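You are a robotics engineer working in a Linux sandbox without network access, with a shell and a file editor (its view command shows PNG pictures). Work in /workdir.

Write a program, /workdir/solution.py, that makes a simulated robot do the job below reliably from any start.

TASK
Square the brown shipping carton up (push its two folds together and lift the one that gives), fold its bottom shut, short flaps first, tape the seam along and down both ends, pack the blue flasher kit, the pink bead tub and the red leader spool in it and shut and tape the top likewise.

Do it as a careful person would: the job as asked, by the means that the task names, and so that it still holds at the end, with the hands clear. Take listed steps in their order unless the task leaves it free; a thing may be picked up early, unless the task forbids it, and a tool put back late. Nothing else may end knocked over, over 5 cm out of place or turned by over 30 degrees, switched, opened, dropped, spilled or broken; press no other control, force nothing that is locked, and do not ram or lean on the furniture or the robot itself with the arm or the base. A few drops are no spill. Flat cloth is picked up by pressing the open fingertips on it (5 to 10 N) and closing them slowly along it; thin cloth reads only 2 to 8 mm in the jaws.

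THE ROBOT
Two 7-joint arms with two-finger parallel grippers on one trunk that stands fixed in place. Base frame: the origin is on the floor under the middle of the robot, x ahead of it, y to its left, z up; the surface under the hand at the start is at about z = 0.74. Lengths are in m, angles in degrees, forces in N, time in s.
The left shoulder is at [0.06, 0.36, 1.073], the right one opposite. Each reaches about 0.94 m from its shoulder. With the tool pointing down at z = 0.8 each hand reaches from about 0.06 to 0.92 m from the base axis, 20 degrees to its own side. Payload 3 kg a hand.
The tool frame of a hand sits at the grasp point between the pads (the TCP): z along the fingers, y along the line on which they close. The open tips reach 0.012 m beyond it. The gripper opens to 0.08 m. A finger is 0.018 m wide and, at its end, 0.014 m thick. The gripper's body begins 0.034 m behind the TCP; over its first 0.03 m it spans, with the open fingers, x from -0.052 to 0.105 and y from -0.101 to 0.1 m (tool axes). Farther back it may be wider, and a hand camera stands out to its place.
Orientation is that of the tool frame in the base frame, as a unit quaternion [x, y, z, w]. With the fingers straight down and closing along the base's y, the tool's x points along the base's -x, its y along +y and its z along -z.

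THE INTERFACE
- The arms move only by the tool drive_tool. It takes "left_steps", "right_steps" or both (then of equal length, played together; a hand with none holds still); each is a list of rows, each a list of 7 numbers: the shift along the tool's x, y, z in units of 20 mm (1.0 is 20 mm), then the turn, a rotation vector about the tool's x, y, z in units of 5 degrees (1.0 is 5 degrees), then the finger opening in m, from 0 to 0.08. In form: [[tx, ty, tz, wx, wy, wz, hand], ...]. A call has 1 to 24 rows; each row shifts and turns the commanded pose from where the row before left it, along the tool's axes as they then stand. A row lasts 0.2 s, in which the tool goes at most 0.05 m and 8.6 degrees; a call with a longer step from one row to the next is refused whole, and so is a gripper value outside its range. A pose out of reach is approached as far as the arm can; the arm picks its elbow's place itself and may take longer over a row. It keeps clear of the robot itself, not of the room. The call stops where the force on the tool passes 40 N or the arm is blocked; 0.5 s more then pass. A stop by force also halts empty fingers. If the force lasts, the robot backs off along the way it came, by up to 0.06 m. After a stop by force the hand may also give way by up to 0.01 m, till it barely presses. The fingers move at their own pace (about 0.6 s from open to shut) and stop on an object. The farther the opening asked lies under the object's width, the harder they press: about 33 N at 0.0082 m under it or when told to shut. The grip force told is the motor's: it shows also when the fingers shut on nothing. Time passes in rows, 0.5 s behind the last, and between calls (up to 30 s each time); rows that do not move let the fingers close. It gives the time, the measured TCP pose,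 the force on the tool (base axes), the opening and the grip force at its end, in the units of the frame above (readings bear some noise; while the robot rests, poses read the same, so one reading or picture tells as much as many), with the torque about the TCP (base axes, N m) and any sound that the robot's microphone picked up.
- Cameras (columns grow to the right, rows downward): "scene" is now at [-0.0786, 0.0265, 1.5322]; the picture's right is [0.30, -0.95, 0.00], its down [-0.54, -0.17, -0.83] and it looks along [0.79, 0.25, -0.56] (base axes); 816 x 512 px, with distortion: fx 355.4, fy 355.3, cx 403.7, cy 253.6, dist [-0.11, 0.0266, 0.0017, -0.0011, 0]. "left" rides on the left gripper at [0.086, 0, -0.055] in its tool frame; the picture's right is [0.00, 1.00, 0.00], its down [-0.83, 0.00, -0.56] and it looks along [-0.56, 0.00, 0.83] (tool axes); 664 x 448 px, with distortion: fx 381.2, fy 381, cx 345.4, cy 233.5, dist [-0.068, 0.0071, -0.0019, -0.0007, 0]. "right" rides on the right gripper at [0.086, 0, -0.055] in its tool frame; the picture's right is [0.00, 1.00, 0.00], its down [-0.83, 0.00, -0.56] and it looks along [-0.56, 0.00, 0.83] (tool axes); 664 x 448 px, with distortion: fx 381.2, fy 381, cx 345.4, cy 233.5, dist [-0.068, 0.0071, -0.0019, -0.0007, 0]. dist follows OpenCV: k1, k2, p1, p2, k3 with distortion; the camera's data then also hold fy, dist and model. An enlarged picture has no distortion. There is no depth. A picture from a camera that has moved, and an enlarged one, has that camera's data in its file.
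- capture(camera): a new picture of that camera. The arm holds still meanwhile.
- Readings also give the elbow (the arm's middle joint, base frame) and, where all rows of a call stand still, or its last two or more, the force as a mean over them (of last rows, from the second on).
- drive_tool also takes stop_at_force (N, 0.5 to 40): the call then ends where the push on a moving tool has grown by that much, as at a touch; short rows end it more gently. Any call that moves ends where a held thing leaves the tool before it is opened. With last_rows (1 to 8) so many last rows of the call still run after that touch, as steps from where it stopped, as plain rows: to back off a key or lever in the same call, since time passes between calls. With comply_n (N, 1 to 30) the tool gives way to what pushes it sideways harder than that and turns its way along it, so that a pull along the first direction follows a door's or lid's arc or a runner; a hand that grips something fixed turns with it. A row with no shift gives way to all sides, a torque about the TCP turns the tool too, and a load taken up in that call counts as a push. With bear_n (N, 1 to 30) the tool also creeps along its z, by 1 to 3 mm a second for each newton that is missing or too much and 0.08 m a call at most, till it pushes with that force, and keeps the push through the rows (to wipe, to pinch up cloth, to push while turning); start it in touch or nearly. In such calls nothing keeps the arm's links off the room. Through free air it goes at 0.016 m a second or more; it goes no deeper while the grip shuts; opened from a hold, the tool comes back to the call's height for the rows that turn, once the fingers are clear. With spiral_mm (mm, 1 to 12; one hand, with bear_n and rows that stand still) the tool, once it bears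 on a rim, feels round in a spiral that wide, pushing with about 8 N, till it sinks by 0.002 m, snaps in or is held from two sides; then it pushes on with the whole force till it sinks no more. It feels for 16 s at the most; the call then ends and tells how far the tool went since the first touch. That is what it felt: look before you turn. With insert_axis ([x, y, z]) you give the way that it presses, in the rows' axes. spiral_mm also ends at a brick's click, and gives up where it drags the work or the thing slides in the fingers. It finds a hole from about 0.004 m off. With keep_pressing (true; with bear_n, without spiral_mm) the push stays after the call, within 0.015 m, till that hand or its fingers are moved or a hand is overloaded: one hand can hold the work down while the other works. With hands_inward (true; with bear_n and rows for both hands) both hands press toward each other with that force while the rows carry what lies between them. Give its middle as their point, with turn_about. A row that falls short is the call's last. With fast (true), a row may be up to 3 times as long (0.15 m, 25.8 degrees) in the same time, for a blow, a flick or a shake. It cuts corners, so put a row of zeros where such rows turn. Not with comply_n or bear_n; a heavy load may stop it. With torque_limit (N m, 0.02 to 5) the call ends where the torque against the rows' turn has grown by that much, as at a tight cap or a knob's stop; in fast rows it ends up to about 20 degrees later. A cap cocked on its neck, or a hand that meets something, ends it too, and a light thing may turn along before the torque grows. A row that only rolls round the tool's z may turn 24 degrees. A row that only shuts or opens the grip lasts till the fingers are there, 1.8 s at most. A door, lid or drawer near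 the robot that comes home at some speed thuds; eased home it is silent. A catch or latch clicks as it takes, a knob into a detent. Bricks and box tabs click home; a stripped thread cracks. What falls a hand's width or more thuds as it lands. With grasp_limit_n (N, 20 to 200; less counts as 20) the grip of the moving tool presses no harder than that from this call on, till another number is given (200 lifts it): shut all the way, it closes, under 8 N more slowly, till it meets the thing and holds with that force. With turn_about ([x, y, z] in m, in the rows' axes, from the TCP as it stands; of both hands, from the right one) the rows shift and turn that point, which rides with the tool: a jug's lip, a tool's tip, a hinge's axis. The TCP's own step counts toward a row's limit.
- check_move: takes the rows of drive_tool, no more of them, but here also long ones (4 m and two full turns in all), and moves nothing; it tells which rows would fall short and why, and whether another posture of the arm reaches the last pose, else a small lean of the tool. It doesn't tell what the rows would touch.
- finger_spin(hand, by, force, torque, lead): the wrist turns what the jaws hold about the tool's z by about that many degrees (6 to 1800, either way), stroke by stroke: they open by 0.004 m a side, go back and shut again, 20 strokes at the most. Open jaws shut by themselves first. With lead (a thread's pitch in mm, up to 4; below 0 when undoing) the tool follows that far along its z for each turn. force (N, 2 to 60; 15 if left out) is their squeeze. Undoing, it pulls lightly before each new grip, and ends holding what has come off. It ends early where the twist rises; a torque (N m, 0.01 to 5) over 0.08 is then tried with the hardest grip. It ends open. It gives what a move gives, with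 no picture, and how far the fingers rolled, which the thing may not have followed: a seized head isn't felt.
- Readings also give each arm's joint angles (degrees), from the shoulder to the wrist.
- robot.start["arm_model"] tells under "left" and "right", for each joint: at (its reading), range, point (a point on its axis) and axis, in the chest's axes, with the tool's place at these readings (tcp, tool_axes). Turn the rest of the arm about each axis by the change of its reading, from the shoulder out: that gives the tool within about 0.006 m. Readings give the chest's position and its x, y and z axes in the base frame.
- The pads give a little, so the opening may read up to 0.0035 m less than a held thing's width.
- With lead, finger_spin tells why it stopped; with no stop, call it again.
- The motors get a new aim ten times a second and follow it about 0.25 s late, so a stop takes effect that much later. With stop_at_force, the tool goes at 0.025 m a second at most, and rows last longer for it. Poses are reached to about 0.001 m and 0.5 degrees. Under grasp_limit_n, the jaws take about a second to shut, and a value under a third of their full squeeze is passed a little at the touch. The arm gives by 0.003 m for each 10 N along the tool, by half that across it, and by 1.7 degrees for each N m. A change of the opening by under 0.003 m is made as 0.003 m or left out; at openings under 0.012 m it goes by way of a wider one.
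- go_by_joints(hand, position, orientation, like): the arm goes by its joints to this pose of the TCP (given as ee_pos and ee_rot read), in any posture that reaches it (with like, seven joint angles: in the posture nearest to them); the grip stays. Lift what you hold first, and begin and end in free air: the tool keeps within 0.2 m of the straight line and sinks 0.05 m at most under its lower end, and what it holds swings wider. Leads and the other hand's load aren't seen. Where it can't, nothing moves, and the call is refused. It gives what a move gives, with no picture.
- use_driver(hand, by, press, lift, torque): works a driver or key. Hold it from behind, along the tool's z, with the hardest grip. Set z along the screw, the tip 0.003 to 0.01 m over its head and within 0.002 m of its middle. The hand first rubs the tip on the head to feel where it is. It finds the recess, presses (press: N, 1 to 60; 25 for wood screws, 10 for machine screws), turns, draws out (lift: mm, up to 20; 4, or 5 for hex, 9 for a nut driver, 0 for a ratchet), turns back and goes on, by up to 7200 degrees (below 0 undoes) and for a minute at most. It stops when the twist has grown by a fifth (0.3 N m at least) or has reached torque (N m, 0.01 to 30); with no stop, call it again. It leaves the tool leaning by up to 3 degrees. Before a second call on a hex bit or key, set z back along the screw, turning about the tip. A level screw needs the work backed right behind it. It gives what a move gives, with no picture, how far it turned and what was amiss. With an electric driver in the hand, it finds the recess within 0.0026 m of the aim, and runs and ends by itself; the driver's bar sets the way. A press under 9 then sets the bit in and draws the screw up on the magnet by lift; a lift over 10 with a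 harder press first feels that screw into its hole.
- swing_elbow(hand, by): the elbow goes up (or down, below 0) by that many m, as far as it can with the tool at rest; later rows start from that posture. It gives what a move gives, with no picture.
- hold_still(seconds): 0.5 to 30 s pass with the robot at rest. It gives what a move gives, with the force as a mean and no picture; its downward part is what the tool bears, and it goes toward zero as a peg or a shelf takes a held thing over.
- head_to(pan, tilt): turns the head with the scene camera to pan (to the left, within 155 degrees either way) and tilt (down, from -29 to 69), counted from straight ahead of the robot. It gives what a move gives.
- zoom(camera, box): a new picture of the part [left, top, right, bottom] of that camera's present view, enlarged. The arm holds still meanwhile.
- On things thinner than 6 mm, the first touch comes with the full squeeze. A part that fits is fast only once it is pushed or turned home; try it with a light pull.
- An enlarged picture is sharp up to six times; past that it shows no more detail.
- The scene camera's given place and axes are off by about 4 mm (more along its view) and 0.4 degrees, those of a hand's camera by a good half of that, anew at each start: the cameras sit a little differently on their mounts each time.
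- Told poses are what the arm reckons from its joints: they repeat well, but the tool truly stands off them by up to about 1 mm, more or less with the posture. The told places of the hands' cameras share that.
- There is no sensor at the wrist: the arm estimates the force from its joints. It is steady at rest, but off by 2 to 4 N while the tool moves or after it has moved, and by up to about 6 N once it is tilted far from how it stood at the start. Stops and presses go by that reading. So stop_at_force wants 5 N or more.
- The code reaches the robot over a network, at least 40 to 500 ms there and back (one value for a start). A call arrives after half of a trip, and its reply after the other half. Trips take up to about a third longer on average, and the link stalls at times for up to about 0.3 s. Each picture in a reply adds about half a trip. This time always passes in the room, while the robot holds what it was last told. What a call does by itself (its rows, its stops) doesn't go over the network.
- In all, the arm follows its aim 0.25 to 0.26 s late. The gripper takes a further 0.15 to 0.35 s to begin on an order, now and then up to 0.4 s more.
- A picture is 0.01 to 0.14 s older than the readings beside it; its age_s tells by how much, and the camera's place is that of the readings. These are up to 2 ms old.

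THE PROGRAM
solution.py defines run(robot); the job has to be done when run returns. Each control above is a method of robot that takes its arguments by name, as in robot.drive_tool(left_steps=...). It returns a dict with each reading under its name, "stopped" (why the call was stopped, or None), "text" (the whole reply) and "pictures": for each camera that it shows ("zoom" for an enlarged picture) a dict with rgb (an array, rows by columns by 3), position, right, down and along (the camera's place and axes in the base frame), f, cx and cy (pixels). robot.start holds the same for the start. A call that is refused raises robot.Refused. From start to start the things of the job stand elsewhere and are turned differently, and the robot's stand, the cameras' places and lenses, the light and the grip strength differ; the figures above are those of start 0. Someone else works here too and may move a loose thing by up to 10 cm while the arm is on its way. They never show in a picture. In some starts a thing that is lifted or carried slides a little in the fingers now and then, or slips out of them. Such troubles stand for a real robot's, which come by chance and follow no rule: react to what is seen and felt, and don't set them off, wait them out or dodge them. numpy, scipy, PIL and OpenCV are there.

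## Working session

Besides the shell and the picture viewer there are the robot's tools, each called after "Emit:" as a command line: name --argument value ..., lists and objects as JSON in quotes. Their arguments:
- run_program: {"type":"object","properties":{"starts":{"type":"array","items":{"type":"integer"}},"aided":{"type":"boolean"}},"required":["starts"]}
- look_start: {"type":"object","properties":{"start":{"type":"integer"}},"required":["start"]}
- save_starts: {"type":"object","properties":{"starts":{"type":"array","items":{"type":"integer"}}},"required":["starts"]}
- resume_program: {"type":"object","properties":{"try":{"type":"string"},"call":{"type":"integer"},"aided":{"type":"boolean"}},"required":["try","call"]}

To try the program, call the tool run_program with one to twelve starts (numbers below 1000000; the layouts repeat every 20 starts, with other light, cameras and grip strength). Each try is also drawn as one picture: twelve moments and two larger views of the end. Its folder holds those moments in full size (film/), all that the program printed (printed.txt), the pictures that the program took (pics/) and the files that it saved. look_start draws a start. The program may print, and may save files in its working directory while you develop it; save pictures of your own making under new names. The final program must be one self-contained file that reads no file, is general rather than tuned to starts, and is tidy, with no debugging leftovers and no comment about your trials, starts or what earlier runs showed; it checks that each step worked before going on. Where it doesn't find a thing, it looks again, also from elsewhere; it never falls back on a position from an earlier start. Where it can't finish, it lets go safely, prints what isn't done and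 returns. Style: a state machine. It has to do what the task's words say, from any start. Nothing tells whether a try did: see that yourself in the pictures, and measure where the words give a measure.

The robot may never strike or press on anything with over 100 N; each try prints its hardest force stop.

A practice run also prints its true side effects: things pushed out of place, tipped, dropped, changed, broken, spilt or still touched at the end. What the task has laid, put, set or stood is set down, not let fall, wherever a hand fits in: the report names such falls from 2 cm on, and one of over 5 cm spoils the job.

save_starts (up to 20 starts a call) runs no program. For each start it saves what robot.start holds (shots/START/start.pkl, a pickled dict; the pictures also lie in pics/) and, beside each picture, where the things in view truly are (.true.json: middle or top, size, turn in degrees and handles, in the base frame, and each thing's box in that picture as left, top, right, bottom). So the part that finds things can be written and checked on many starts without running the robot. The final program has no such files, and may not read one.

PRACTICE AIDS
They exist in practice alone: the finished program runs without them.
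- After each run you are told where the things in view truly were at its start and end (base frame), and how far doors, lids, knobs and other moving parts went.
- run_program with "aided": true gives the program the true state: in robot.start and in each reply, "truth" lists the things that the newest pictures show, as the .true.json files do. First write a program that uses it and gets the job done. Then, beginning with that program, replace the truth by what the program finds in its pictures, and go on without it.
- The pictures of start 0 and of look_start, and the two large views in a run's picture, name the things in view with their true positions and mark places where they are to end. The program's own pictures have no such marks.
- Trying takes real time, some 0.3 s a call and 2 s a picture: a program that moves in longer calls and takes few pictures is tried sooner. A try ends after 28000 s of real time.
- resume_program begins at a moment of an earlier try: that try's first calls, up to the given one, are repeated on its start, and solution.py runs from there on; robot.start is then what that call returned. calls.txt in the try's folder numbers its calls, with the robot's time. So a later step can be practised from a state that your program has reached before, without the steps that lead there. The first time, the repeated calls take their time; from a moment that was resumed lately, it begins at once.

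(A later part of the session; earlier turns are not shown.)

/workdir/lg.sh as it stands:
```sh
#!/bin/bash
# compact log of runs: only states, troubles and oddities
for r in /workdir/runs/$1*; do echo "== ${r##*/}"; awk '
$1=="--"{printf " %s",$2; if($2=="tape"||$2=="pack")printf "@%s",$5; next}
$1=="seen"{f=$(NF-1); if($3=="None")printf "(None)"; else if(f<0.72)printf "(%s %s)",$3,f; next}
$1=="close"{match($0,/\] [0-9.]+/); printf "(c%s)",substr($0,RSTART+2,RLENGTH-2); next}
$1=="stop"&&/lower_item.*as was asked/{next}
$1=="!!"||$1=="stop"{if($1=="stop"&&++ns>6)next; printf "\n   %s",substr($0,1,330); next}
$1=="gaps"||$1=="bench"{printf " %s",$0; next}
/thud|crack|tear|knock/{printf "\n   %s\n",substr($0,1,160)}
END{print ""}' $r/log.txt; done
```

```bash
cd /workdir && cat src/x_dev.py; ./lg.sh 076_start9; ./lg.sh 076_start11;  ./lg.sh 076_start12
```

```text
# ---------------------------------------------------------------- development only
import pickle, base64, traceback, time, sys
np.set_printoptions(precision=3, suppress=True, linewidth=220)
CN = 'brown shipping carton'
LOG = open('log.txt', 'w'); STATES = open('states.txt', 'w')
D = dict(n=0, truth={}, fresh=set(), job=None)
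STATE_NAMES = 'survey make_room draw_out open_up square stand_up fold_short fold_long turn_for_tape tape lay_gun_aside turn_back check_tape lay_down set_upright spread pack return_gun'.split()
STOP_AT = None; RESUME = None


def log(*a):
    print(*a, file=LOG, flush=True)


_print = print
def print(*a, **k):
    _print(*a, **k)
    if 'file' not in k: log('!!', D['n'], *a)


def brief(names=None):
    s = []
    for n in sorted(D['fresh']):
        t = D['truth'][n]
        if 'now' in t and abs(t['now']) > 2.5 and n[22:] not in ('back wall', 'right wall'): s.append(''.join(w[0] for w in n.split()[3:]) + '=%.0f' % t['now'])
        elif n == CN: s.append('C%s y%.0f t%.0f' % (t['centre'], t['yaw'], t['tilt']))
        elif n in (*ITEMS, 'red tape gun'): s.append('%s%s y%.0f t%.0f' % (n.split()[-1], t['centre'], t['yaw'], t['tilt']))
    return ' '.join(s)


_call = Arms.call
def call(self, name, **kw):
    k = len(self.sounds); D['n'] += 1
    r = _call(self, name, **kw)
    if r.get('truth'):
        D['fresh'] |= {t['name'] for t in r['truth']}; D['truth'].update({t['name']: t for t in r['truth']})
    if self.sounds[k:] or name in ('drive_tool', 'go_by_joints') and any(f.name in ('tape_seam', 'lay_gun') for f in traceback.extract_stack()):
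        log('    ', D['n'], where(), ''.join(s[0] if s in ('rip', 'snap') else ' %s ' % s for s in self.sounds[k:]), self.force('right').round(0), 'g%.0f' % self.reading['right_grip_force'], np.round(self.reading['right_joint angles']).astype(int))
    if r.get('stopped') or 'out of reach' in r['text'] or 'fall short' in r['text']:
        log('  stop', D['n'], where(), (r.get('stopped') or '')[:110], [l[:150] for l in r['text'].split('\n') if 'out of reach' in l or 'fall short' in l], self.force('left').round(0), self.force('right').round(0), self.pose('left')[0], self.pose('right')[0])
    return r
Arms.call = call


def where():
    return '/'.join('%s:%d' % (f.name, f.lineno) for f in traceback.extract_stack() if f.name not in ('call', 'go', 'move', 'both', 'where', 'run', 'wrapped', 'roll') and f.filename == where.__code__.co_filename)


def show(s):
    return s and '%s %s %.2f' % (s.model.stance, (s.pose * np.r_[1000, 1000, np.ones(len(s.pose) - 2)]).round(0).astype(int), s.fit)


_search, _confirm_sight = search, sight
def search(models, views):
    t = time.process_time(); D['inner'] = True; s = _search(models, views); D['inner'] = False
    log('  seen', D['n'], show(s), '%.0fs' % (time.process_time() - t)); return s
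def sight(model, views, pose):
    s = _confirm_sight(model, views, pose)
    if not D.get('inner'): log('  close', D['n'], show(s), brief())
    return s
_gaps = tape_gaps
def tape_gaps(*a):
    g = _gaps(*a); log('  gaps', np.array(g)); return g


def pack_state(job, name):
    pl = lambda p: p and (p.at.tolist(), p.u.tolist())
    return base64.b64encode(pickle.dumps(dict(state=name, mounts={c: m.tolist() for c, m in job.eyes.mounts.items()}, undone=job.undone, up=job.up, strips=job.strips, floor=job.floor,
        bench=D.get('bench'), gun=pl(job.gun), home=pl(job.gun_home), opening=job.arms.opening))).decode()


_bench = Bench.__init__
def bench_init(self, *a):
    D['bench'] = [float(v) for v in a]; log('  bench', np.array(a)); _bench(self, *a)
Bench.__init__ = bench_init


def wrap_state(name):
    f = getattr(Job, name)
    def wrapped(self):
        if RESUME and name == 'survey':
            d = pickle.loads(base64.b64decode(RESUME)); pl = lambda p: p and Place(*map(np.array, p))
            self.eyes.mounts = {c: np.array(m) for c, m in d['mounts'].items()}; self.undone, self.up, self.strips, self.floor = d['undone'], d['up'], d['strips'], d['floor']
            self.bench = Bench(*d['bench']); self.gun, self.gun_home = pl(d['gun']), pl(d['home']); self.eyes.middle = self.bench.work.at; self.arms.opening = d['opening']
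            return getattr(self, d['state'])
        if D['fresh']: log('  true', brief()); D['fresh'] = set()
        log('--', name, self.up, 'call', D['n'], 't %.0f' % self.arms.reading['t'])
        _print(D['n'], name, pack_state(self, name), file=STATES, flush=True)
        if STOP_AT and STOP_AT == (name, self.up): return None
        return f(self)
    wrapped.__name__ = name
    setattr(Job, name, wrapped)
for _n in STATE_NAMES: wrap_state(_n)


class Proxy:
    def __init__(self, robot):
        self.r = robot; self.start = dict(robot.hold_still(seconds=0.5)); self.start['pictures'] = {}; D['n'] += 1
    def __getattr__(self, k): return getattr(self.r, k)


def run(robot):
    Job(Proxy(robot) if RESUME else robot).run()
    log('  true', brief())

== 076_start9
 survey   bench [ 0.245 -0.725  0.166] make_room(c0.76)(c0.84) make_room(c0.75) draw_out draw_out open_up open_up square stand_up stand_up fold_short fold_long fold_long turn_for_tape turn_for_tape tape@127(c0.74)(c0.84) lay_gun_aside lay_gun_aside(c0.76) turn_back turn_back check_tape   gaps [0.    0.    0.032]
   !! 188 check_tape: the tape on the bottom has a gap turn_for_tape turn_for_tape tape@201(c0.76)(c0.81) lay_gun_aside lay_gun_aside(c0.72) turn_back turn_back check_tape   gaps [0.    0.    0.032]
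   !! 264 check_tape: the tape on the bottom has a gap turn_for_tape turn_for_tape tape@277(c0.75)(c0.81) lay_gun_aside lay_gun_aside(c0.71) turn_back turn_back check_tape   gaps [0.    0.    0.032]
   !! 339 Giving up: the tape does not stick all along return_gun(c0.76)(c0.79) return_gun(c0.78)
   !! 357 Not done: tape the bottom; pack the blue flasher kit; pack the pink bead tub; pack the red leader spool; fold the top shut; tape the top
== 076_start11
 survey   bench [ 0.245 -0.75   0.194] make_room(c0.78)(c0.81) make_room(c0.84) draw_out draw_out open_up open_up square stand_up stand_up fold_short fold_long fold_long turn_for_tape turn_for_tape tape@127(c0.80)(c0.81)
     stop 136 tape:1254/pick_gun:1157/take_gun:943 stopped in row 3 (right hand): the held thing left the tool; the commanded pose is now the measured one [] [-0.  1.  0.] [1. 2. 1.] [0.45 0.18 1.15] [ 0.393 -0.604  0.85 ]
   !! 136 tape: stopped in row 3 (right hand): the held thing left the tool; the commanded pose is now the measured one tape@139(c0.84)(c0.82) lay_gun_aside lay_gun_aside(c0.82) turn_back turn_back check_tape   gaps [0.    0.    0.032]
   !! 207 check_tape: the tape on the bottom has a gap turn_for_tape turn_for_tape tape@220(c0.79)(c0.82) lay_gun_aside
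        258 lay_gun_aside:1263/lay_gun:947  thud  [ 2. -1.  1.] g22 [-134   47  117  134    0  103   32]

     stop 258 lay_gun_aside:1263/lay_gun:947 stopped in row 6 (right hand): the held thing left the tool; the commanded pose is now the measured one [] [-2. -0.  2.] [ 2. -1.  1.] [ 0.383 -0.162  1.073] [ 0.347 -0.429  1.115]
   !! 258 lay_gun_aside: stopped in row 6 (right hand): the held thing left the tool; the commanded pose is now the measured one lay_gun_aside(c0.00)(flat 0.65)(c0.00)
   !! 266 lay_gun_aside: the thing is no longer where it was lay_gun_aside(c0.00)(None)(None)(None)(None)
   !! 287 Giving up: the tape gun is nowhere to be seen return_gun(c0.00)(None)(None)(None)(None)
   !! 307 Giving up: the tape gun is nowhere to be seen
   !! 309 Not done: tape the bottom; pack the blue flasher kit; pack the pink bead tub; pack the red leader spool; fold the top shut; tape the top; put the tape gun back
== 076_start12
 survey   bench [ 0.29  -0.78   0.111] make_room(c0.83)(c0.81) make_room(c0.80) draw_out draw_out
     stop 43 draw_out:1189/drag:707 stopped in row 6 (left hand): the force on the tool passed its limit at 40 N (the readings are from after the  [] [-1. -0.  2.] [1. 0. 0.] [ 0.478 -0.183  0.765] [ 0.45  -0.458  1.15 ]
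   !! 43 draw_out: stopped in row 6 (left hand): the force on the tool passed its limit at 40 N (the readings are from after the stop); the commanded pose is now the measured one draw_out draw_out draw_out open_up open_up square stand_up stand_up fold_short fold_long fold_long turn_for_tape turn_for_tape tape@162(c0.80)(c0.84) lay_gun_aside lay_gun_aside(c0.81) turn_back turn_back check_tape   gaps [0. 0. 0.] lay_down lay_down set_upright set_upright spread spread pack@266(c0.85) pack@281(c0.86) pack@301(c0.90) pack@322 fold_short fold_long fold_long fold_long turn_for_tape turn_for_tape tape@392(c0.82)(c0.83) lay_gun_aside lay_gun_aside(c0.83) turn_back turn_back check_tape   gaps [0. 0. 0.] return_gun(c0.80)(c0.83) return_gun(c0.83)
   !! 470 The carton is packed and taped.
```

```bash
cd /workdir && ls runs/076_start9 runs/076_start9/film; sed -n '/-- tape bottom call 127/,/check_tape/p' runs/076_start9/log.txt | cut -c1-200 | head -60; cat runs/076_start9/printed.txt | tail -20
```

```text
runs/076_start9:
calls.txt
film
film.png
log.txt
pics
printed.txt
solution.py
states.txt

runs/076_start9/film:
00_0s.png
01_37s.png
02_66s.png
03_106s.png
04_134s.png
05_195s.png
06_245s.png
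07_349s.png
08_435s.png
09_615s.png
10_721s.png
11_817s.png
-- tape bottom call 127 t 282
  seen 127 bottom [ 430 -203   44   90   51   53   90   90] 0.91 1s
  close 129 flat [ 431 -599  -20] 0.74 kit[0.59, 0.212, 0.755] y-160 t0 C[0.378, -0.147, 0.866] y-136 t90 bbf=50 fbf=50 lbf=87 lw=90 rbf=87 tub[0.455, 0.214, 0.757] y-91 t0 spool[0.362, 0.245, 0.756] 
  close 131 flat [ 430 -599  -20] 0.84 kit[0.59, 0.212, 0.755] y-160 t0 C[0.378, -0.147, 0.866] y-136 t90 bbf=50 fbf=50 lbf=87 lw=90 rbf=87 tub[0.455, 0.214, 0.757] y-91 t0 spool[0.362, 0.245, 0.756] 
     137 tape:1256/tape_seam:979/go_by_joints:255  [-3. -0. -3.] g30 [-37  55  62  62  21 116  76]
     138 tape:1256/tape_seam:980  [-2. -0. -6.] g29 [-37  55  62  62  21 116  76]
     139 tape:1256/tape_seam:981  [-2. -0. -5.] g29 [-37  55  62  62  21 116  76]
     140 tape:1256/tape_seam:982  [-2. -1. -5.] g29 [-37  55  62  62  21 116  76]
     141 tape:1256/tape_seam:983  [-2. -1. -5.] g30 [-37  55  62  62  21 116  76]
     142 tape:1256/tape_seam:984  [-1. -2. -5.] g29 [-35  49  62  96  24  87  69]
     143 tape:1256/tape_seam:985 rr [ 2.  4. -5.] g29 [-40  44  65  98  27  91  74]
     144 tape:1256/tape_seam:985  [ 2.  4. -4.] g29 [-40  43  66  97  28  92  76]
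     145 tape:1256/tape_seam:987 r [-1. -0. -6.] g29 [-45  40  69 100  30  92  71]
     146 tape:1256/tape_seam:988/press:685  [-2. -0. -4.] g30 [-45  40  68 101  30  92  71]
     147 tape:1256/tape_seam:988/press:685  [-3. -1.  2.] g29 [-45  41  69 101  29  92  71]
     148 tape:1256/tape_seam:988/press:685  [-3. -1.  2.] g29 [-45  41  69 101  29  92  71]
     149 tape:1256/tape_seam:988/press:685  [-1.  0.  8.] g30 [-45  41  69 101  29  92  71]
     150 tape:1256/tape_seam:990 r [-1.  2.  5.] g29 [-54  36  74 109  32  91  64]
     151 tape:1256/tape_seam:992  [-3.  2.  6.] g29 [-54  36  74 108  32  91  64]
     152 tape:1256/tape_seam:993  [-2.  0.  5.] g29 [-54  36  74 108  32  91  64]
     153 tape:1256/tape_seam:994 rrr [-0.  1. 19.] g28 [-104   35  105  135   30   93   39]
     154 tape:1256/tape_seam:994 rrr [-2.  0.  2.] g29 [-136   58  105  154   12   97   14]
     155 tape:1256/tape_seam:994 r [4. 3. 6.] g29 [-142   62   99  156    6  101    5]
     156 tape:1256/tape_seam:996  [ 7. -1.  4.] g29 [-142   62   96  155    3  103    3]
     157 tape:1256/tape_seam:997  [-3. -1. -3.] g29 [-138   62   86  156   -4   98   -4]
     158 tape:1256/tape_seam:999  [-3. -1. -5.] g29 [-136   59   92  156    1   96    5]
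     159 tape:1256/tape_seam:999  [-2. -0. -5.] g29 [-135   57   95  156    3   96    8]
     160 tape:1256/tape_seam:999 s [-3. -1. -5.] g30 [-134   56   97  155    5   95   12]
     161 tape:1256/tape_seam:1002  [-1.  0. -4.] g29 [-140   54  106  154    7  102   22]
     162 tape:1256/tape_seam:1003  [-2.  1. -7.] g29 [-127   44  112  135   21  110   41]
  true kit[0.59, 0.212, 0.755] y-160 t0 C[0.378, -0.147, 0.866] y-137 t90 bbf=90 fbf=90 lbf=90 lw=90 rbf=90 tub[0.455, 0.214, 0.757] y-91 t0 spool[0.362, 0.245, 0.756] y-86 t0 gun[0.361, -0.341, 1.118
-- lay_gun_aside bottom call 162 t 372
     163 lay_gun_aside:1263/lay_gun:947  [-0. -0. -5.] g29 [-127   47   68  152 -103   30   49]
     164 lay_gun_aside:1263/lay_gun:947  [-0.  1. -3.] g29 [-123   51   63  150 -110   31   53]
     165 lay_gun_aside:1263/lay_gun:949  [ 0. -1. -2.] g29 [-122   53   60  148 -113   31   54]
     166 lay_gun_aside:1263/lay_gun:950/grip:236  [1. 1. 1.] g0 [-121   53   60  148 -113   31   54]
     167 lay_gun_aside:1263/lay_gun:951  [-0. -2.  0.] g0 [-150   44   98  158  -74   35   31]
  true kit[0.59, 0.212, 0.755] y-160 t0 C[0.378, -0.147, 0.866] y-137 t90 bbf=90 fbf=90 lbf=90 lw=90 rbf=90 tub[0.455, 0.214, 0.757] y-91 t0 spool[0.362, 0.245, 0.756] y-86 t0 gun[0.434, -0.603, 0.769
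-- lay_gun_aside bottom call 167 t 385
  close 169 flat [ 435 -604  -19] 0.76 kit[0.59, 0.212, 0.755] y-160 t0 C[0.378, -0.147, 0.866] y-137 t90 bbf=90 fbf=90 lbf=90 lw=90 rbf=90 tub[0.455, 0.214, 0.757] y-91 t0 spool[0.362, 0.245, 0.756] 
  true kit[0.59, 0.212, 0.755] y-160 t0 C[0.378, -0.147, 0.866] y-137 t90 bbf=90 fbf=90 lbf=90 lw=90 rbf=90 tub[0.455, 0.214, 0.757] y-91 t0 spool[0.362, 0.245, 0.756] y-86 t0 gun[0.434, -0.603, 0.769
-- turn_back bottom call 169 t 386
  seen 175 bottom [ 430 -203   43   90   89   86   88   88] 0.87 1s
  true kit[0.59, 0.212, 0.755] y-160 t0 C[0.375, -0.114, 0.866] y-90 t90 bbf=90 fbf=90 lbf=90 lw=90 rbf=90 tub[0.455, 0.214, 0.757] y-91 t0 spool[0.362, 0.245, 0.756] y-86 t0 gun[0.434, -0.603, 0.769]
-- turn_back bottom call 182 t 418
  seen 188 bottom [ 451 -115   90   90   90   91   84   90] 0.92 1s
  true kit[0.59, 0.212, 0.755] y-160 t0 C[0.375, -0.114, 0.866] y-90 t90 bbf=90 fbf=90 lbf=90 lw=90 rbf=90 tub[0.455, 0.214, 0.757] y-91 t0 spool[0.362, 0.245, 0.756] y-86 t0 gun[0.434, -0.603, 0.769]
-- check_tape bottom call 188 t 426
check_tape: the tape on the bottom has a gap
check_tape: the tape on the bottom has a gap
Giving up: the tape does not stick all along
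Not done: tape the bottom; pack the blue flasher kit; pack the pink bead tub; pack the red leader spool; fold the top shut; tape the top
```

```bash
cd /workdir && sed -n '/-- tape bottom call 162/,/check_tape/p' runs/076_start12/log.txt | cut -c1-200 | head -50; echo;  sed -n '/-- tape bottom call 220/,/Giving/p' runs/076_start11/log.txt | cut -c1-200 | head -60
```

```text
-- tape bottom call 162 t 315
  seen 162 bottom [ 459 -204   37   90   52   52   89   88] 0.92 1s
  close 164 flat [ 441 -620  -20] 0.80 kit[0.632, 0.138, 0.755] y-178 t0 C[0.412, -0.145, 0.866] y-143 t90 bbf=51 fbf=50 lbf=87 lw=90 rbf=87 tub[0.503, 0.194, 0.757] y-90 t0 spool[0.404, 0.161, 0.756]
  close 166 flat [ 441 -620  -20] 0.84 kit[0.632, 0.138, 0.755] y-178 t0 C[0.412, -0.145, 0.866] y-143 t90 bbf=51 fbf=50 lbf=87 lw=90 rbf=87 tub[0.503, 0.194, 0.757] y-90 t0 spool[0.404, 0.161, 0.756]
     172 tape:1256/tape_seam:979/go_by_joints:255  [-2. -3. -4.] g20 [-38  56  62  60  21 113  78]
     173 tape:1256/tape_seam:980  [ 0. -3. -3.] g21 [-38  56  62  60  22 113  78]
     174 tape:1256/tape_seam:981  [-0. -3. -3.] g21 [-38  56  62  60  22 113  78]
     175 tape:1256/tape_seam:982  [-0. -3. -3.] g21 [-38  56  62  60  22 113  78]
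     176 tape:1256/tape_seam:983  [-0. -3. -4.] g22 [-38  56  62  60  22 113  78]
     177 tape:1256/tape_seam:984  [-1. -3. -4.] g21 [-36  52  61  92  25  85  71]
     178 tape:1256/tape_seam:985 r [ 3.  2. -5.] g22 [-36  47  60  91  27  92  83]
     179 tape:1256/tape_seam:985 rr [ 1. -2. -2.] g21 [-36  46  60  88  29  96  90]
     180 tape:1256/tape_seam:987  [-0. -2. -5.] g21 [-45  41  67  97  31  90  74]
     181 tape:1256/tape_seam:988/press:685  [ 1. -2. -5.] g21 [-45  41  67  97  31  90  73]
     182 tape:1256/tape_seam:988/press:685  [ 0. -2. -4.] g21 [-45  41  67  97  31  90  73]
     183 tape:1256/tape_seam:988/press:685  [-0. -1. -3.] g21 [-45  41  67  97  31  89  73]
     184 tape:1256/tape_seam:988/press:685  [-2. -2. -4.] g21 [-44  42  66  97  31  89  73]
     185 tape:1256/tape_seam:988/press:685  [ 1. -2.  3.] g21 [-44  42  66  97  31  89  73]
     186 tape:1256/tape_seam:988/press:685  [ 1. -2.  6.] g21 [-44  42  66  97  31  89  73]
     187 tape:1256/tape_seam:990 r [ 2. -2.  6.] g21 [-53  38  71 106  33  88  66]
     188 tape:1256/tape_seam:992  [-0. -0.  8.] g22 [-53  38  71 106  33  88  66]
     189 tape:1256/tape_seam:993  [-1. -1.  8.] g21 [-53  38  71 106  33  88  66]
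     190 tape:1256/tape_seam:994 rrr [ 0. -1. 17.] g21 [-105   33  104  135   35   89   39]
     191 tape:1256/tape_seam:994 rrr [-0. -1.  1.] g21 [-139   56  108  157   17   91   14]
     192 tape:1256/tape_seam:994 r [ 1. -0. -1.] g21 [-146   61  102  160   10   95    5]
     193 tape:1256/tape_seam:996 r [-4. -4. -4.] g21 [-147   63   97  161    7   96   -3]
     194 tape:1256/tape_seam:997 rr [-6. -6. -1.] g21 [-142   63   85  161    0   92  -13]
     195 tape:1256/tape_seam:999  [-6. -5. -4.] g21 [-140   61   93  161    6   89   -4]
     196 tape:1256/tape_seam:999  [-5. -4. -4.] g21 [-139   60   96  160    8   88    0]
     197 tape:1256/tape_seam:999 s [-7. -6. -4.] g21 [-137   58   98  160   10   88    4]
     198 tape:1256/tape_seam:1002  [-2. -3. -4.] g21 [-144   53  109  158   12   96   24]
     199 tape:1256/tape_seam:1003  [-1. -2. -5.] g21 [-131   43  115  138   24  104   43]
  true kit[0.632, 0.138, 0.755] y-178 t0 C[0.413, -0.144, 0.866] y-142 t90 bbf=90 fbf=90 lbf=90 lw=90 rbf=90 tub[0.503, 0.194, 0.757] y-90 t0 spool[0.404, 0.161, 0.756] y-105 t0 gun[0.373, -0.336, 1.1
-- lay_gun_aside bottom call 199 t 409
     200 lay_gun_aside:1263/lay_gun:947  [ 1.  2. -4.] g21 [-121   40   64  149  -97   23   47]
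     201 lay_gun_aside:1263/lay_gun:947  [-0. -0. -4.] g21 [-117   45   58  146 -105   24   52]
     202 lay_gun_aside:1263/lay_gun:949  [ 1. -0. -2.] g21 [-115   47   56  145 -108   25   54]
     203 lay_gun_aside:1263/lay_gun:950/grip:236  [ 2. -1. -1.] g0 [-116   48   56  145 -109   25   54]
     204 lay_gun_aside:1263/lay_gun:951  [-0. -1. -1.] g0 [-148   38   97  156  -67   30   25]
  true kit[0.632, 0.138, 0.755] y-178 t0 C[0.413, -0.144, 0.866] y-142 t90 bbf=90 fbf=90 lbf=90 lw=90 rbf=90 tub[0.503, 0.194, 0.757] y-90 t0 spool[0.404, 0.161, 0.756] y-105 t0 gun[0.441, -0.622, 0.7
-- lay_gun_aside bottom call 204 t 421
  close 206 flat [ 442 -624  -20] 0.81 kit[0.632, 0.138, 0.755] y-178 t0 C[0.413, -0.144, 0.866] y-142 t90 bbf=90 fbf=90 lbf=90 lw=90 rbf=90 tub[0.503, 0.194, 0.757] y-90 t0 spool[0.404, 0.161, 0.756]
  true kit[0.632, 0.138, 0.755] y-178 t0 C[0.413, -0.144, 0.866] y-142 t90 bbf=90 fbf=90 lbf=90 lw=90 rbf=90 tub[0.503, 0.194, 0.757] y-90 t0 spool[0.404, 0.161, 0.756] y-105 t0 gun[0.441, -0.622, 0.7
-- turn_back bottom call 206 t 422
  seen 212 bottom [ 462 -202   38   90   88   93   91   90] 0.90 1s
  true kit[0.632, 0.138, 0.755] y-178 t0 C[0.373, -0.168, 0.866] y-90 t90 bbf=90 fbf=90 lbf=90 lw=90 rbf=90 tub[0.503, 0.194, 0.757] y-90 t0 spool[0.404, 0.161, 0.756] y-105 t0 gun[0.441, -0.622, 0.76
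-- turn_back bottom call 219 t 450
  seen 225 bottom [ 452 -167   90   90   91   87   88   88] 0.93 1s
  true kit[0.632, 0.138, 0.755] y-178 t0 C[0.373, -0.168, 0.866] y-90 t90 bbf=90 fbf=90 lbf=90 lw=90 rbf=90 tub[0.503, 0.194, 0.757] y-90 t0 spool[0.404, 0.161, 0.756] y-105 t0 gun[0.441, -0.622, 0.76
-- check_tape bottom call 225 t 458

-- tape bottom call 220 t 447
  seen 220 bottom [ 421 -204   45   90  100  102   83   88] 0.91 1s
  close 222 flat [ 440 -602  -20] 0.79 kit[0.59, 0.238, 0.755] y-15 t0 C[0.366, -0.152, 0.866] y-135 t90 bbf=90 fbf=90 lbf=90 lw=90 rbf=90 tub[0.484, 0.228, 0.757] y-90 t0 spool[0.348, 0.222, 0.756] y
  close 224 flat [ 439 -602  -20] 0.82 kit[0.59, 0.238, 0.755] y-15 t0 C[0.366, -0.152, 0.866] y-135 t90 bbf=90 fbf=90 lbf=90 lw=90 rbf=90 tub[0.484, 0.228, 0.757] y-90 t0 spool[0.348, 0.222, 0.756] y
     230 tape:1256/tape_seam:979/go_by_joints:255  [ 4. -2. -5.] g28 [-38  54  64  64  21 116  76]
     231 tape:1256/tape_seam:980  [ 3. -2. -5.] g28 [-38  54  64  64  21 116  76]
     232 tape:1256/tape_seam:981  [ 2. -2. -6.] g28 [-38  54  64  64  21 116  76]
     233 tape:1256/tape_seam:982  [ 2. -3. -6.] g28 [-38  54  64  64  21 116  76]
     234 tape:1256/tape_seam:983  [ 2. -3. -6.] g28 [-38  54  64  64  21 116  76]
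     235 tape:1256/tape_seam:984  [ 3. -0. -5.] g28 [-36  49  63  98  24  87  68]
     236 tape:1256/tape_seam:985 rr [ 8.  3. -8.] g28 [-38  43  64  98  28  93  78]
     237 tape:1256/tape_seam:985 r [ 6.  0. -1.] g28 [-38  43  65  96  28  96  82]
     238 tape:1256/tape_seam:987  [ 3. -0. -8.] g28 [-46  39  70 102  30  93  71]
     239 tape:1256/tape_seam:988/press:685  [ 3. -2. -4.] g28 [-46  39  70 102  30  93  70]
     240 tape:1256/tape_seam:988/press:685  [ 4. -2. -4.] g28 [-46  39  70 102  30  92  70]
     241 tape:1256/tape_seam:988/press:685  [ 4. -3. -5.] g28 [-46  39  70 103  30  92  70]
     242 tape:1256/tape_seam:988/press:685  [ 2. -2. -4.] g28 [-46  39  69 103  30  92  69]
     243 tape:1256/tape_seam:988/press:685  [ 4. -2.  2.] g28 [-45  39  69 102  30  92  70]
     244 tape:1256/tape_seam:990 r [4. 0. 0.] g28 [-55  35  74 110  32  92  63]
     245 tape:1256/tape_seam:992  [ 3. -1.  2.] g28 [-55  35  74 110  32  92  63]
     246 tape:1256/tape_seam:993  [ 4. -1.  1.] g28 [-55  35  74 110  32  92  63]
     247 tape:1256/tape_seam:994 rrr [ 5.  0. 18.] g28 [-105   36  106  136   30   94   39]
     248 tape:1256/tape_seam:994 rrr [5. 1. 1.] g28 [-136   58  105  154   12   99   14]
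     249 tape:1256/tape_seam:994 r [12.  3. 10.] g27 [-141   62   99  155    5  103    5]
     250 tape:1256/tape_seam:996  [14. -4.  4.] g28 [-140   63   94  154    2  105    1]
     251 tape:1256/tape_seam:997  [ 3.  0. -5.] g28 [-138   66   84  155   -5  100   -9]
     252 tape:1256/tape_seam:999  [ 3. -1. -6.] g28 [-137   62   91  156    0   98    1]
     253 tape:1256/tape_seam:999  [ 2. -1. -6.] g28 [-136   61   93  156    2   97    4]
     254 tape:1256/tape_seam:999  [ 3. -1. -6.] g28 [-134   59   96  155    4   96    8]
     255 tape:1256/tape_seam:999 s [ 1. -4. -5.] g28 [-132   58   98  155    6   95   12]
     256 tape:1256/tape_seam:1002  [ 4. -1. -6.] g28 [-140   54  105  154    6  104   22]
     257 tape:1256/tape_seam:1003  [ 2. -1. -6.] g28 [-127   44  112  135   20  111   41]
  true kit[0.59, 0.238, 0.755] y-15 t0 C[0.366, -0.152, 0.866] y-135 t90 bbf=90 btf=3 fbf=90 lbf=90 lw=90 rbf=90 tub[0.484, 0.228, 0.757] y-90 t0 spool[0.348, 0.222, 0.756] y-109 t0 gun[0.347, -0.346,
-- lay_gun_aside bottom call 257 t 532
     258 lay_gun_aside:1263/lay_gun:947  thud  [ 2. -1.  1.] g22 [-134   47  117  134    0  103   32]
  stop 258 lay_gun_aside:1263/lay_gun:947 stopped in row 6 (right hand): the held thing left the tool; the commanded pose is now the measured one [] [-2. -0.  2.] [ 2. -1.  1.] [ 0.383 -0.162  1.073] 
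!! 258 lay_gun_aside: stopped in row 6 (right hand): the held thing left the tool; the commanded pose is now the measured one
  true kit[0.59, 0.238, 0.755] y-15 t0 C[0.38, -0.115, 0.866] y-128 t90 bbf=90 fbf=90 lbf=90 lw=90 rbf=90 tub[0.484, 0.228, 0.757] y-90 t0 spool[0.348, 0.222, 0.756] y-109 t0
-- lay_gun_aside bottom call 261 t 537
  close 263 flat [1060 -600  -20] 0.00 kit[0.59, 0.238, 0.755] y-15 t0 C[0.38, -0.115, 0.866] y-128 t90 bbf=90 fbf=90 lbf=90 lw=90 rbf=90 tub[0.484, 0.228, 0.757] y-90 t0 spool[0.348, 0.222, 0.756] y-
  seen 263 flat [ 447 -421  199] 0.65 0s
  close 266 flat [ 465 -459  217] 0.00 kit[0.59, 0.238, 0.755] y-15 t0 C[0.38, -0.115, 0.866] y-128 t90 bbf=90 fbf=90 lbf=90 lw=90 rbf=90 tub[0.484, 0.228, 0.757] y-90 t0 spool[0.348, 0.222, 0.756] y-
!! 266 lay_gun_aside: the thing is no longer where it was
  true kit[0.59, 0.238, 0.755] y-15 t0 C[0.38, -0.115, 0.866] y-128 t90 bbf=90 fbf=90 lbf=90 lw=90 rbf=90 tub[0.484, 0.228, 0.757] y-90 t0 spool[0.348, 0.222, 0.756] y-109 t0 gun[0.452, -0.426, 0.767]
-- lay_gun_aside bottom call 269 t 552
  close 271 flat [ 482 -447 -143] 0.00 kit[0.59, 0.238, 0.755] y-15 t0 C[0.38, -0.115, 0.866] y-128 t90 bbf=90 fbf=90 lbf=90 lw=90 rbf=90 tub[0.484, 0.228, 0.757] y-90 t0 spool[0.348, 0.222, 0.756] y-
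  seen 271 None 0s
  seen 277 None 2s
  seen 282 None 2s
  seen 287 None 2s
!! 287 Giving up: the tape gun is nowhere to be seen
```

View /workdir/runs/076_start9/film.png

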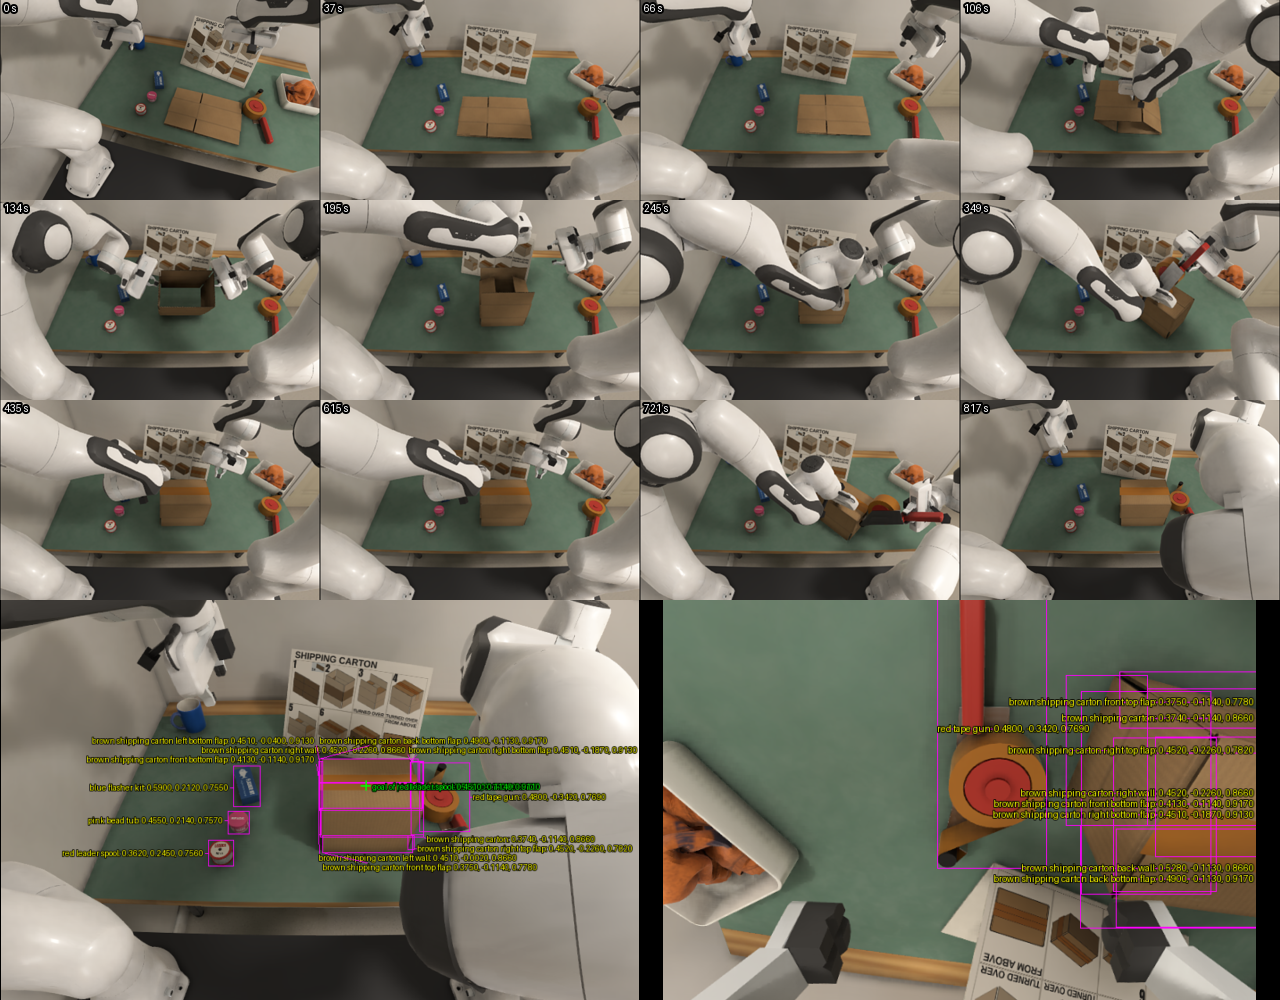

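```bash
cd /workdir && ls runs/076_start9/pics | head -30; head -40 runs/076_start9/calls.txt | cut -c1-140; head -20 runs/076_start9/log.txt | cut -c1-260; cat dev/rp.py
```

```text
000_left.json
000_left.png
000_right.json
000_right.png
000_scene.json
000_scene.png
002_scene.json
002_scene.png
006_left.json
006_left.png
007_right.json
007_right.png
008_zoom.json
008_zoom.png
011_right.json
011_right.png
013_right.json
013_right.png
027_right.json
027_right.png
032_left.json
032_left.png
033_right.json
033_right.png
034_zoom.json
034_zoom.png
046_left.json
046_left.png
047_right.json
047_right.png
1 1.4 s head_to
2 1.6 s capture
3 4.7 s go_by_joints
4 8.4 s go_by_joints
5 8.7 s capture
6 9.1 s capture
7 9.4 s zoom
8 17.6 s drive_tool
9 17.8 s capture
10 19.9 s drive_tool
11 20.2 s capture
12 21.8 s drive_tool
13 24.3 s drive_tool
14 25.7 s drive_tool
15 27.1 s hold_still
16 28.3 s drive_tool
17 31.3 s drive_tool
18 33.0 s drive_tool
19 34.4 s drive_tool
20 37.2 s drive_tool
21 38.5 s drive_tool
22 38.8 s capture
23 40.2 s drive_tool
24 41.5 s go_by_joints
25 47.4 s go_by_joints
26 47.7 s capture
27 48.2 s capture
28 48.6 s zoom
29 51.8 s drive_tool
30 53.8 s drive_tool
31 54.7 s drive_tool
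32 55.7 s drive_tool
33 59.9 s drive_tool
34 61.1 s drive_tool
35 63.2 s drive_tool
36 65.5 s go_by_joints
37 65.8 s capture
38 66.1 s capture
39 66.5 s zoom
40 71.7 s drive_tool
  true kit[0.59, 0.212, 0.755] y-160 t0 C[0.438, -0.003, 0.742] y-94 t0 tub[0.455, 0.214, 0.757] y-91 t0 spool[0.362, 0.245, 0.756] y-86 t0 gun[0.48, -0.342, 0.769] y13 t0
-- survey bottom call 2 t 1
  seen 7 lying [435  -7  86   2] 0.95 0s
  seen 7 flat [588 210  20] 0.96 1s
  seen 7 upright [455 210   2] 0.90 0s
  seen 7 upright [361 241   1] 0.82 1s
  seen 7 flat [ 480 -342   13] 0.88 2s
  bench [ 0.245 -0.725  0.166]
  true kit[0.59, 0.212, 0.755] y-160 t0 C[0.438, -0.003, 0.742] y-94 t0 tub[0.455, 0.214, 0.757] y-91 t0 spool[0.362, 0.245, 0.756] y-86 t0 gun[0.48, -0.342, 0.769] y13 t0
-- make_room bottom call 7 t 8
  close 9 flat [ 480 -342   13] 0.76 kit[0.59, 0.212, 0.755] y-160 t0 C[0.438, -0.003, 0.742] y-94 t0 tub[0.455, 0.214, 0.757] y-91 t0 spool[0.362, 0.245, 0.756] y-86 t0 gun[0.48, -0.342, 0.769] y13 t0
  close 11 flat [ 479 -342   13] 0.84 kit[0.59, 0.212, 0.755] y-160 t0 C[0.438, -0.003, 0.742] y-94 t0 tub[0.455, 0.214, 0.757] y-91 t0 spool[0.362, 0.245, 0.756] y-86 t0 gun[0.48, -0.342, 0.769] y13 t0
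     17 make_room:1182/move_gun:1163/lay_gun:947  [-0. -1. -4.] g29 [-66  23  29 160  14 -18 -35]
     18 make_room:1182/move_gun:1163/lay_gun:949  [ 2. -1. -0.] g29 [-65  26  27 160  14 -21 -36]
     19 make_room:1182/move_gun:1163/lay_gun:950/grip:236  [ 1. -1. -0.] g0 [-64  26  27 159  14 -20 -36]
     20 make_room:1182/move_gun:1163/lay_gun:951  [-0. -0. -0.] g0 [-163   20  115  162  -43   13   10]
  true kit[0.59, 0.212, 0.755] y-160 t0 C[0.438, -0.003, 0.742] y-94 t0 tub[0.455, 0.214, 0.757] y-91 t0 spool[0.362, 0.245, 0.756] y-86 t0 gun[0.43, -0.599, 0.769] y-20 t0
-- make_room bottom call 20 t 37
  close 22 flat [ 431 -599  -20] 0.75 kit[0.59, 0.212, 0.755] y-160 t0 C[0.438, -0.003, 0.742] y-94 t0 tub[0.455, 0.214, 0.757] y-91 t0 spool[0.362, 0.245, 0.756] y-86 t0 gun[0.43, -0.599, 0.769] y-20 t0
  true kit[0.59, 0.212, 0.755] y-160 t0 C[0.438, -0.003, 0.742] y-94 t0 tub[0.455, 0.214, 0.757] y-91 t0 spool[0.362, 0.245, 0.756] y-86 t0 gun[0.43, -0.599, 0.769] y-20 t0
"""Pictures of a run, by call number."""
import json,re,base64
from vt import *
def pics(run):
    d='/workdir/runs/'+run; fs=[f for f in sorted(glob.glob(d+'/pics/*.png'),key=lambda f:int(f.split('/')[-1].split('_')[0])) if not f.split('/')[-1].startswith('000')]
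    calls=[int(l.split()[0]) for l in open(d+'/calls.txt') if re.search(r's (capture|zoom)',l)]
    assert len(fs)==len(calls),(len(fs),len(calls))
    return dict(zip(calls,fs))
def states(run):
    return [(int(l.split()[0]),l.split()[1],pickle.loads(base64.b64decode(l.split()[2]))) for l in open('/workdir/runs/'+run+'/states.txt')]
def view(run,call,shrink=1,cache={}):
    if run not in cache: cache[run]=pics(run),states(run)
    P,S=cache[run]; f=P[call]; p=json.load(open(f[:-4]+'.json')); p['rgb']=cv2.imread(f)[:,:,::-1]
    cam=f[:-4].split('_')[-1].replace('zoom','scene'); v=View(cam,p,shrink)
    K=np.array([[p['f'],0,p['cx']],[0,p.get('fy',p['f']),p['cy']],[0,0,1]]); v.rgb=cv2.resize(cv2.undistort(np.ascontiguousarray(p['rgb']),K,np.array(p.get('dist',[0]*5),float)),tuple(v.size),interpolation=cv2.INTER_AREA)
    return v.remounted(np.array(S[-1][2]['mounts'][cam]))
def overlay(v,model,pose,size=None):
    im=v.rgb[:,:,::-1].copy()
    for b in model.bodies(pose):
        if v.local(b)[:,2].min()>0.02: cv2.polylines(im,[cv2.convexHull(v.project(b).astype(np.float32)).astype(int)],True,(255,255,0),1)
    e=edge_points(model,v,np.array(pose,float),4)
    if e:
        i,j,s,n,off,seen=e; c=np.vstack(model.bodies(pose)); at=v.project(c[i]+s[:,None]*(c[j]-c[i]))
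        for a,o,k in zip(at,off,seen): cv2.circle(im,tuple(a.astype(int)),2,(0,255,0) if k and abs(o)<2.5 else (255,0,255),-1)
    return cv2.resize(im,size or (664,448),interpolation=cv2.INTER_AREA)
def grid(ims,n,out='/tmp/a.png'):
    while len(ims)%n: ims.append(ims[0]*0)
    cv2.imwrite(out,np.vstack([np.hstack(ims[k:k+n]) for k in range(0,len(ims),n)]))

def closes(run):
    """(call, model, true pose) of the close looks in a run's log."""
    out=[]; lines=open('/workdir/runs/'+run+'/log.txt').read().split('\n'); k=0; state=''
    for l in lines:
        if l.startswith('--'): state=l.split()[1]
        if l.startswith('  close'):
            m=re.match(r'  close (\d+) (\D+?) \[(.*?)\]',l); p=np.array(m[3].split(),float); best=None
            for n,c,y in re.findall(r'(kit|tub|spool|gun)\[(.*?)\] y(-?\d+)',l):
                c=np.array(c.split(','),float); d=np.linalg.norm(c[:2]*1000-p[:2])
                if not best or d<best[0]: best=d,n,np.array([*c[:2],float(y)])
            if not best: continue
            M=GUN if best[1]=='gun' else [x for n,ms in ITEMS.items() if n.endswith(best[1]) for x in ms if x.stance==m[2]][0]
            out.append((int(m[1]),best[1],M,best[2]))
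    return out
```

```bash
cd /workdir && python3 -c "
import cv2,numpy as np
d='runs/076_start9/pics/'
ims=[cv2.resize(cv2.imread(d+f),(664,448)) for f in ['007_right.png','011_right.png','027_right.png','033_right.png']]
cv2.imwrite('/tmp/a.png',np.vstack([np.hstack(ims[:2]),np.hstack(ims[2:])]))"
```

```text
(no output)
```

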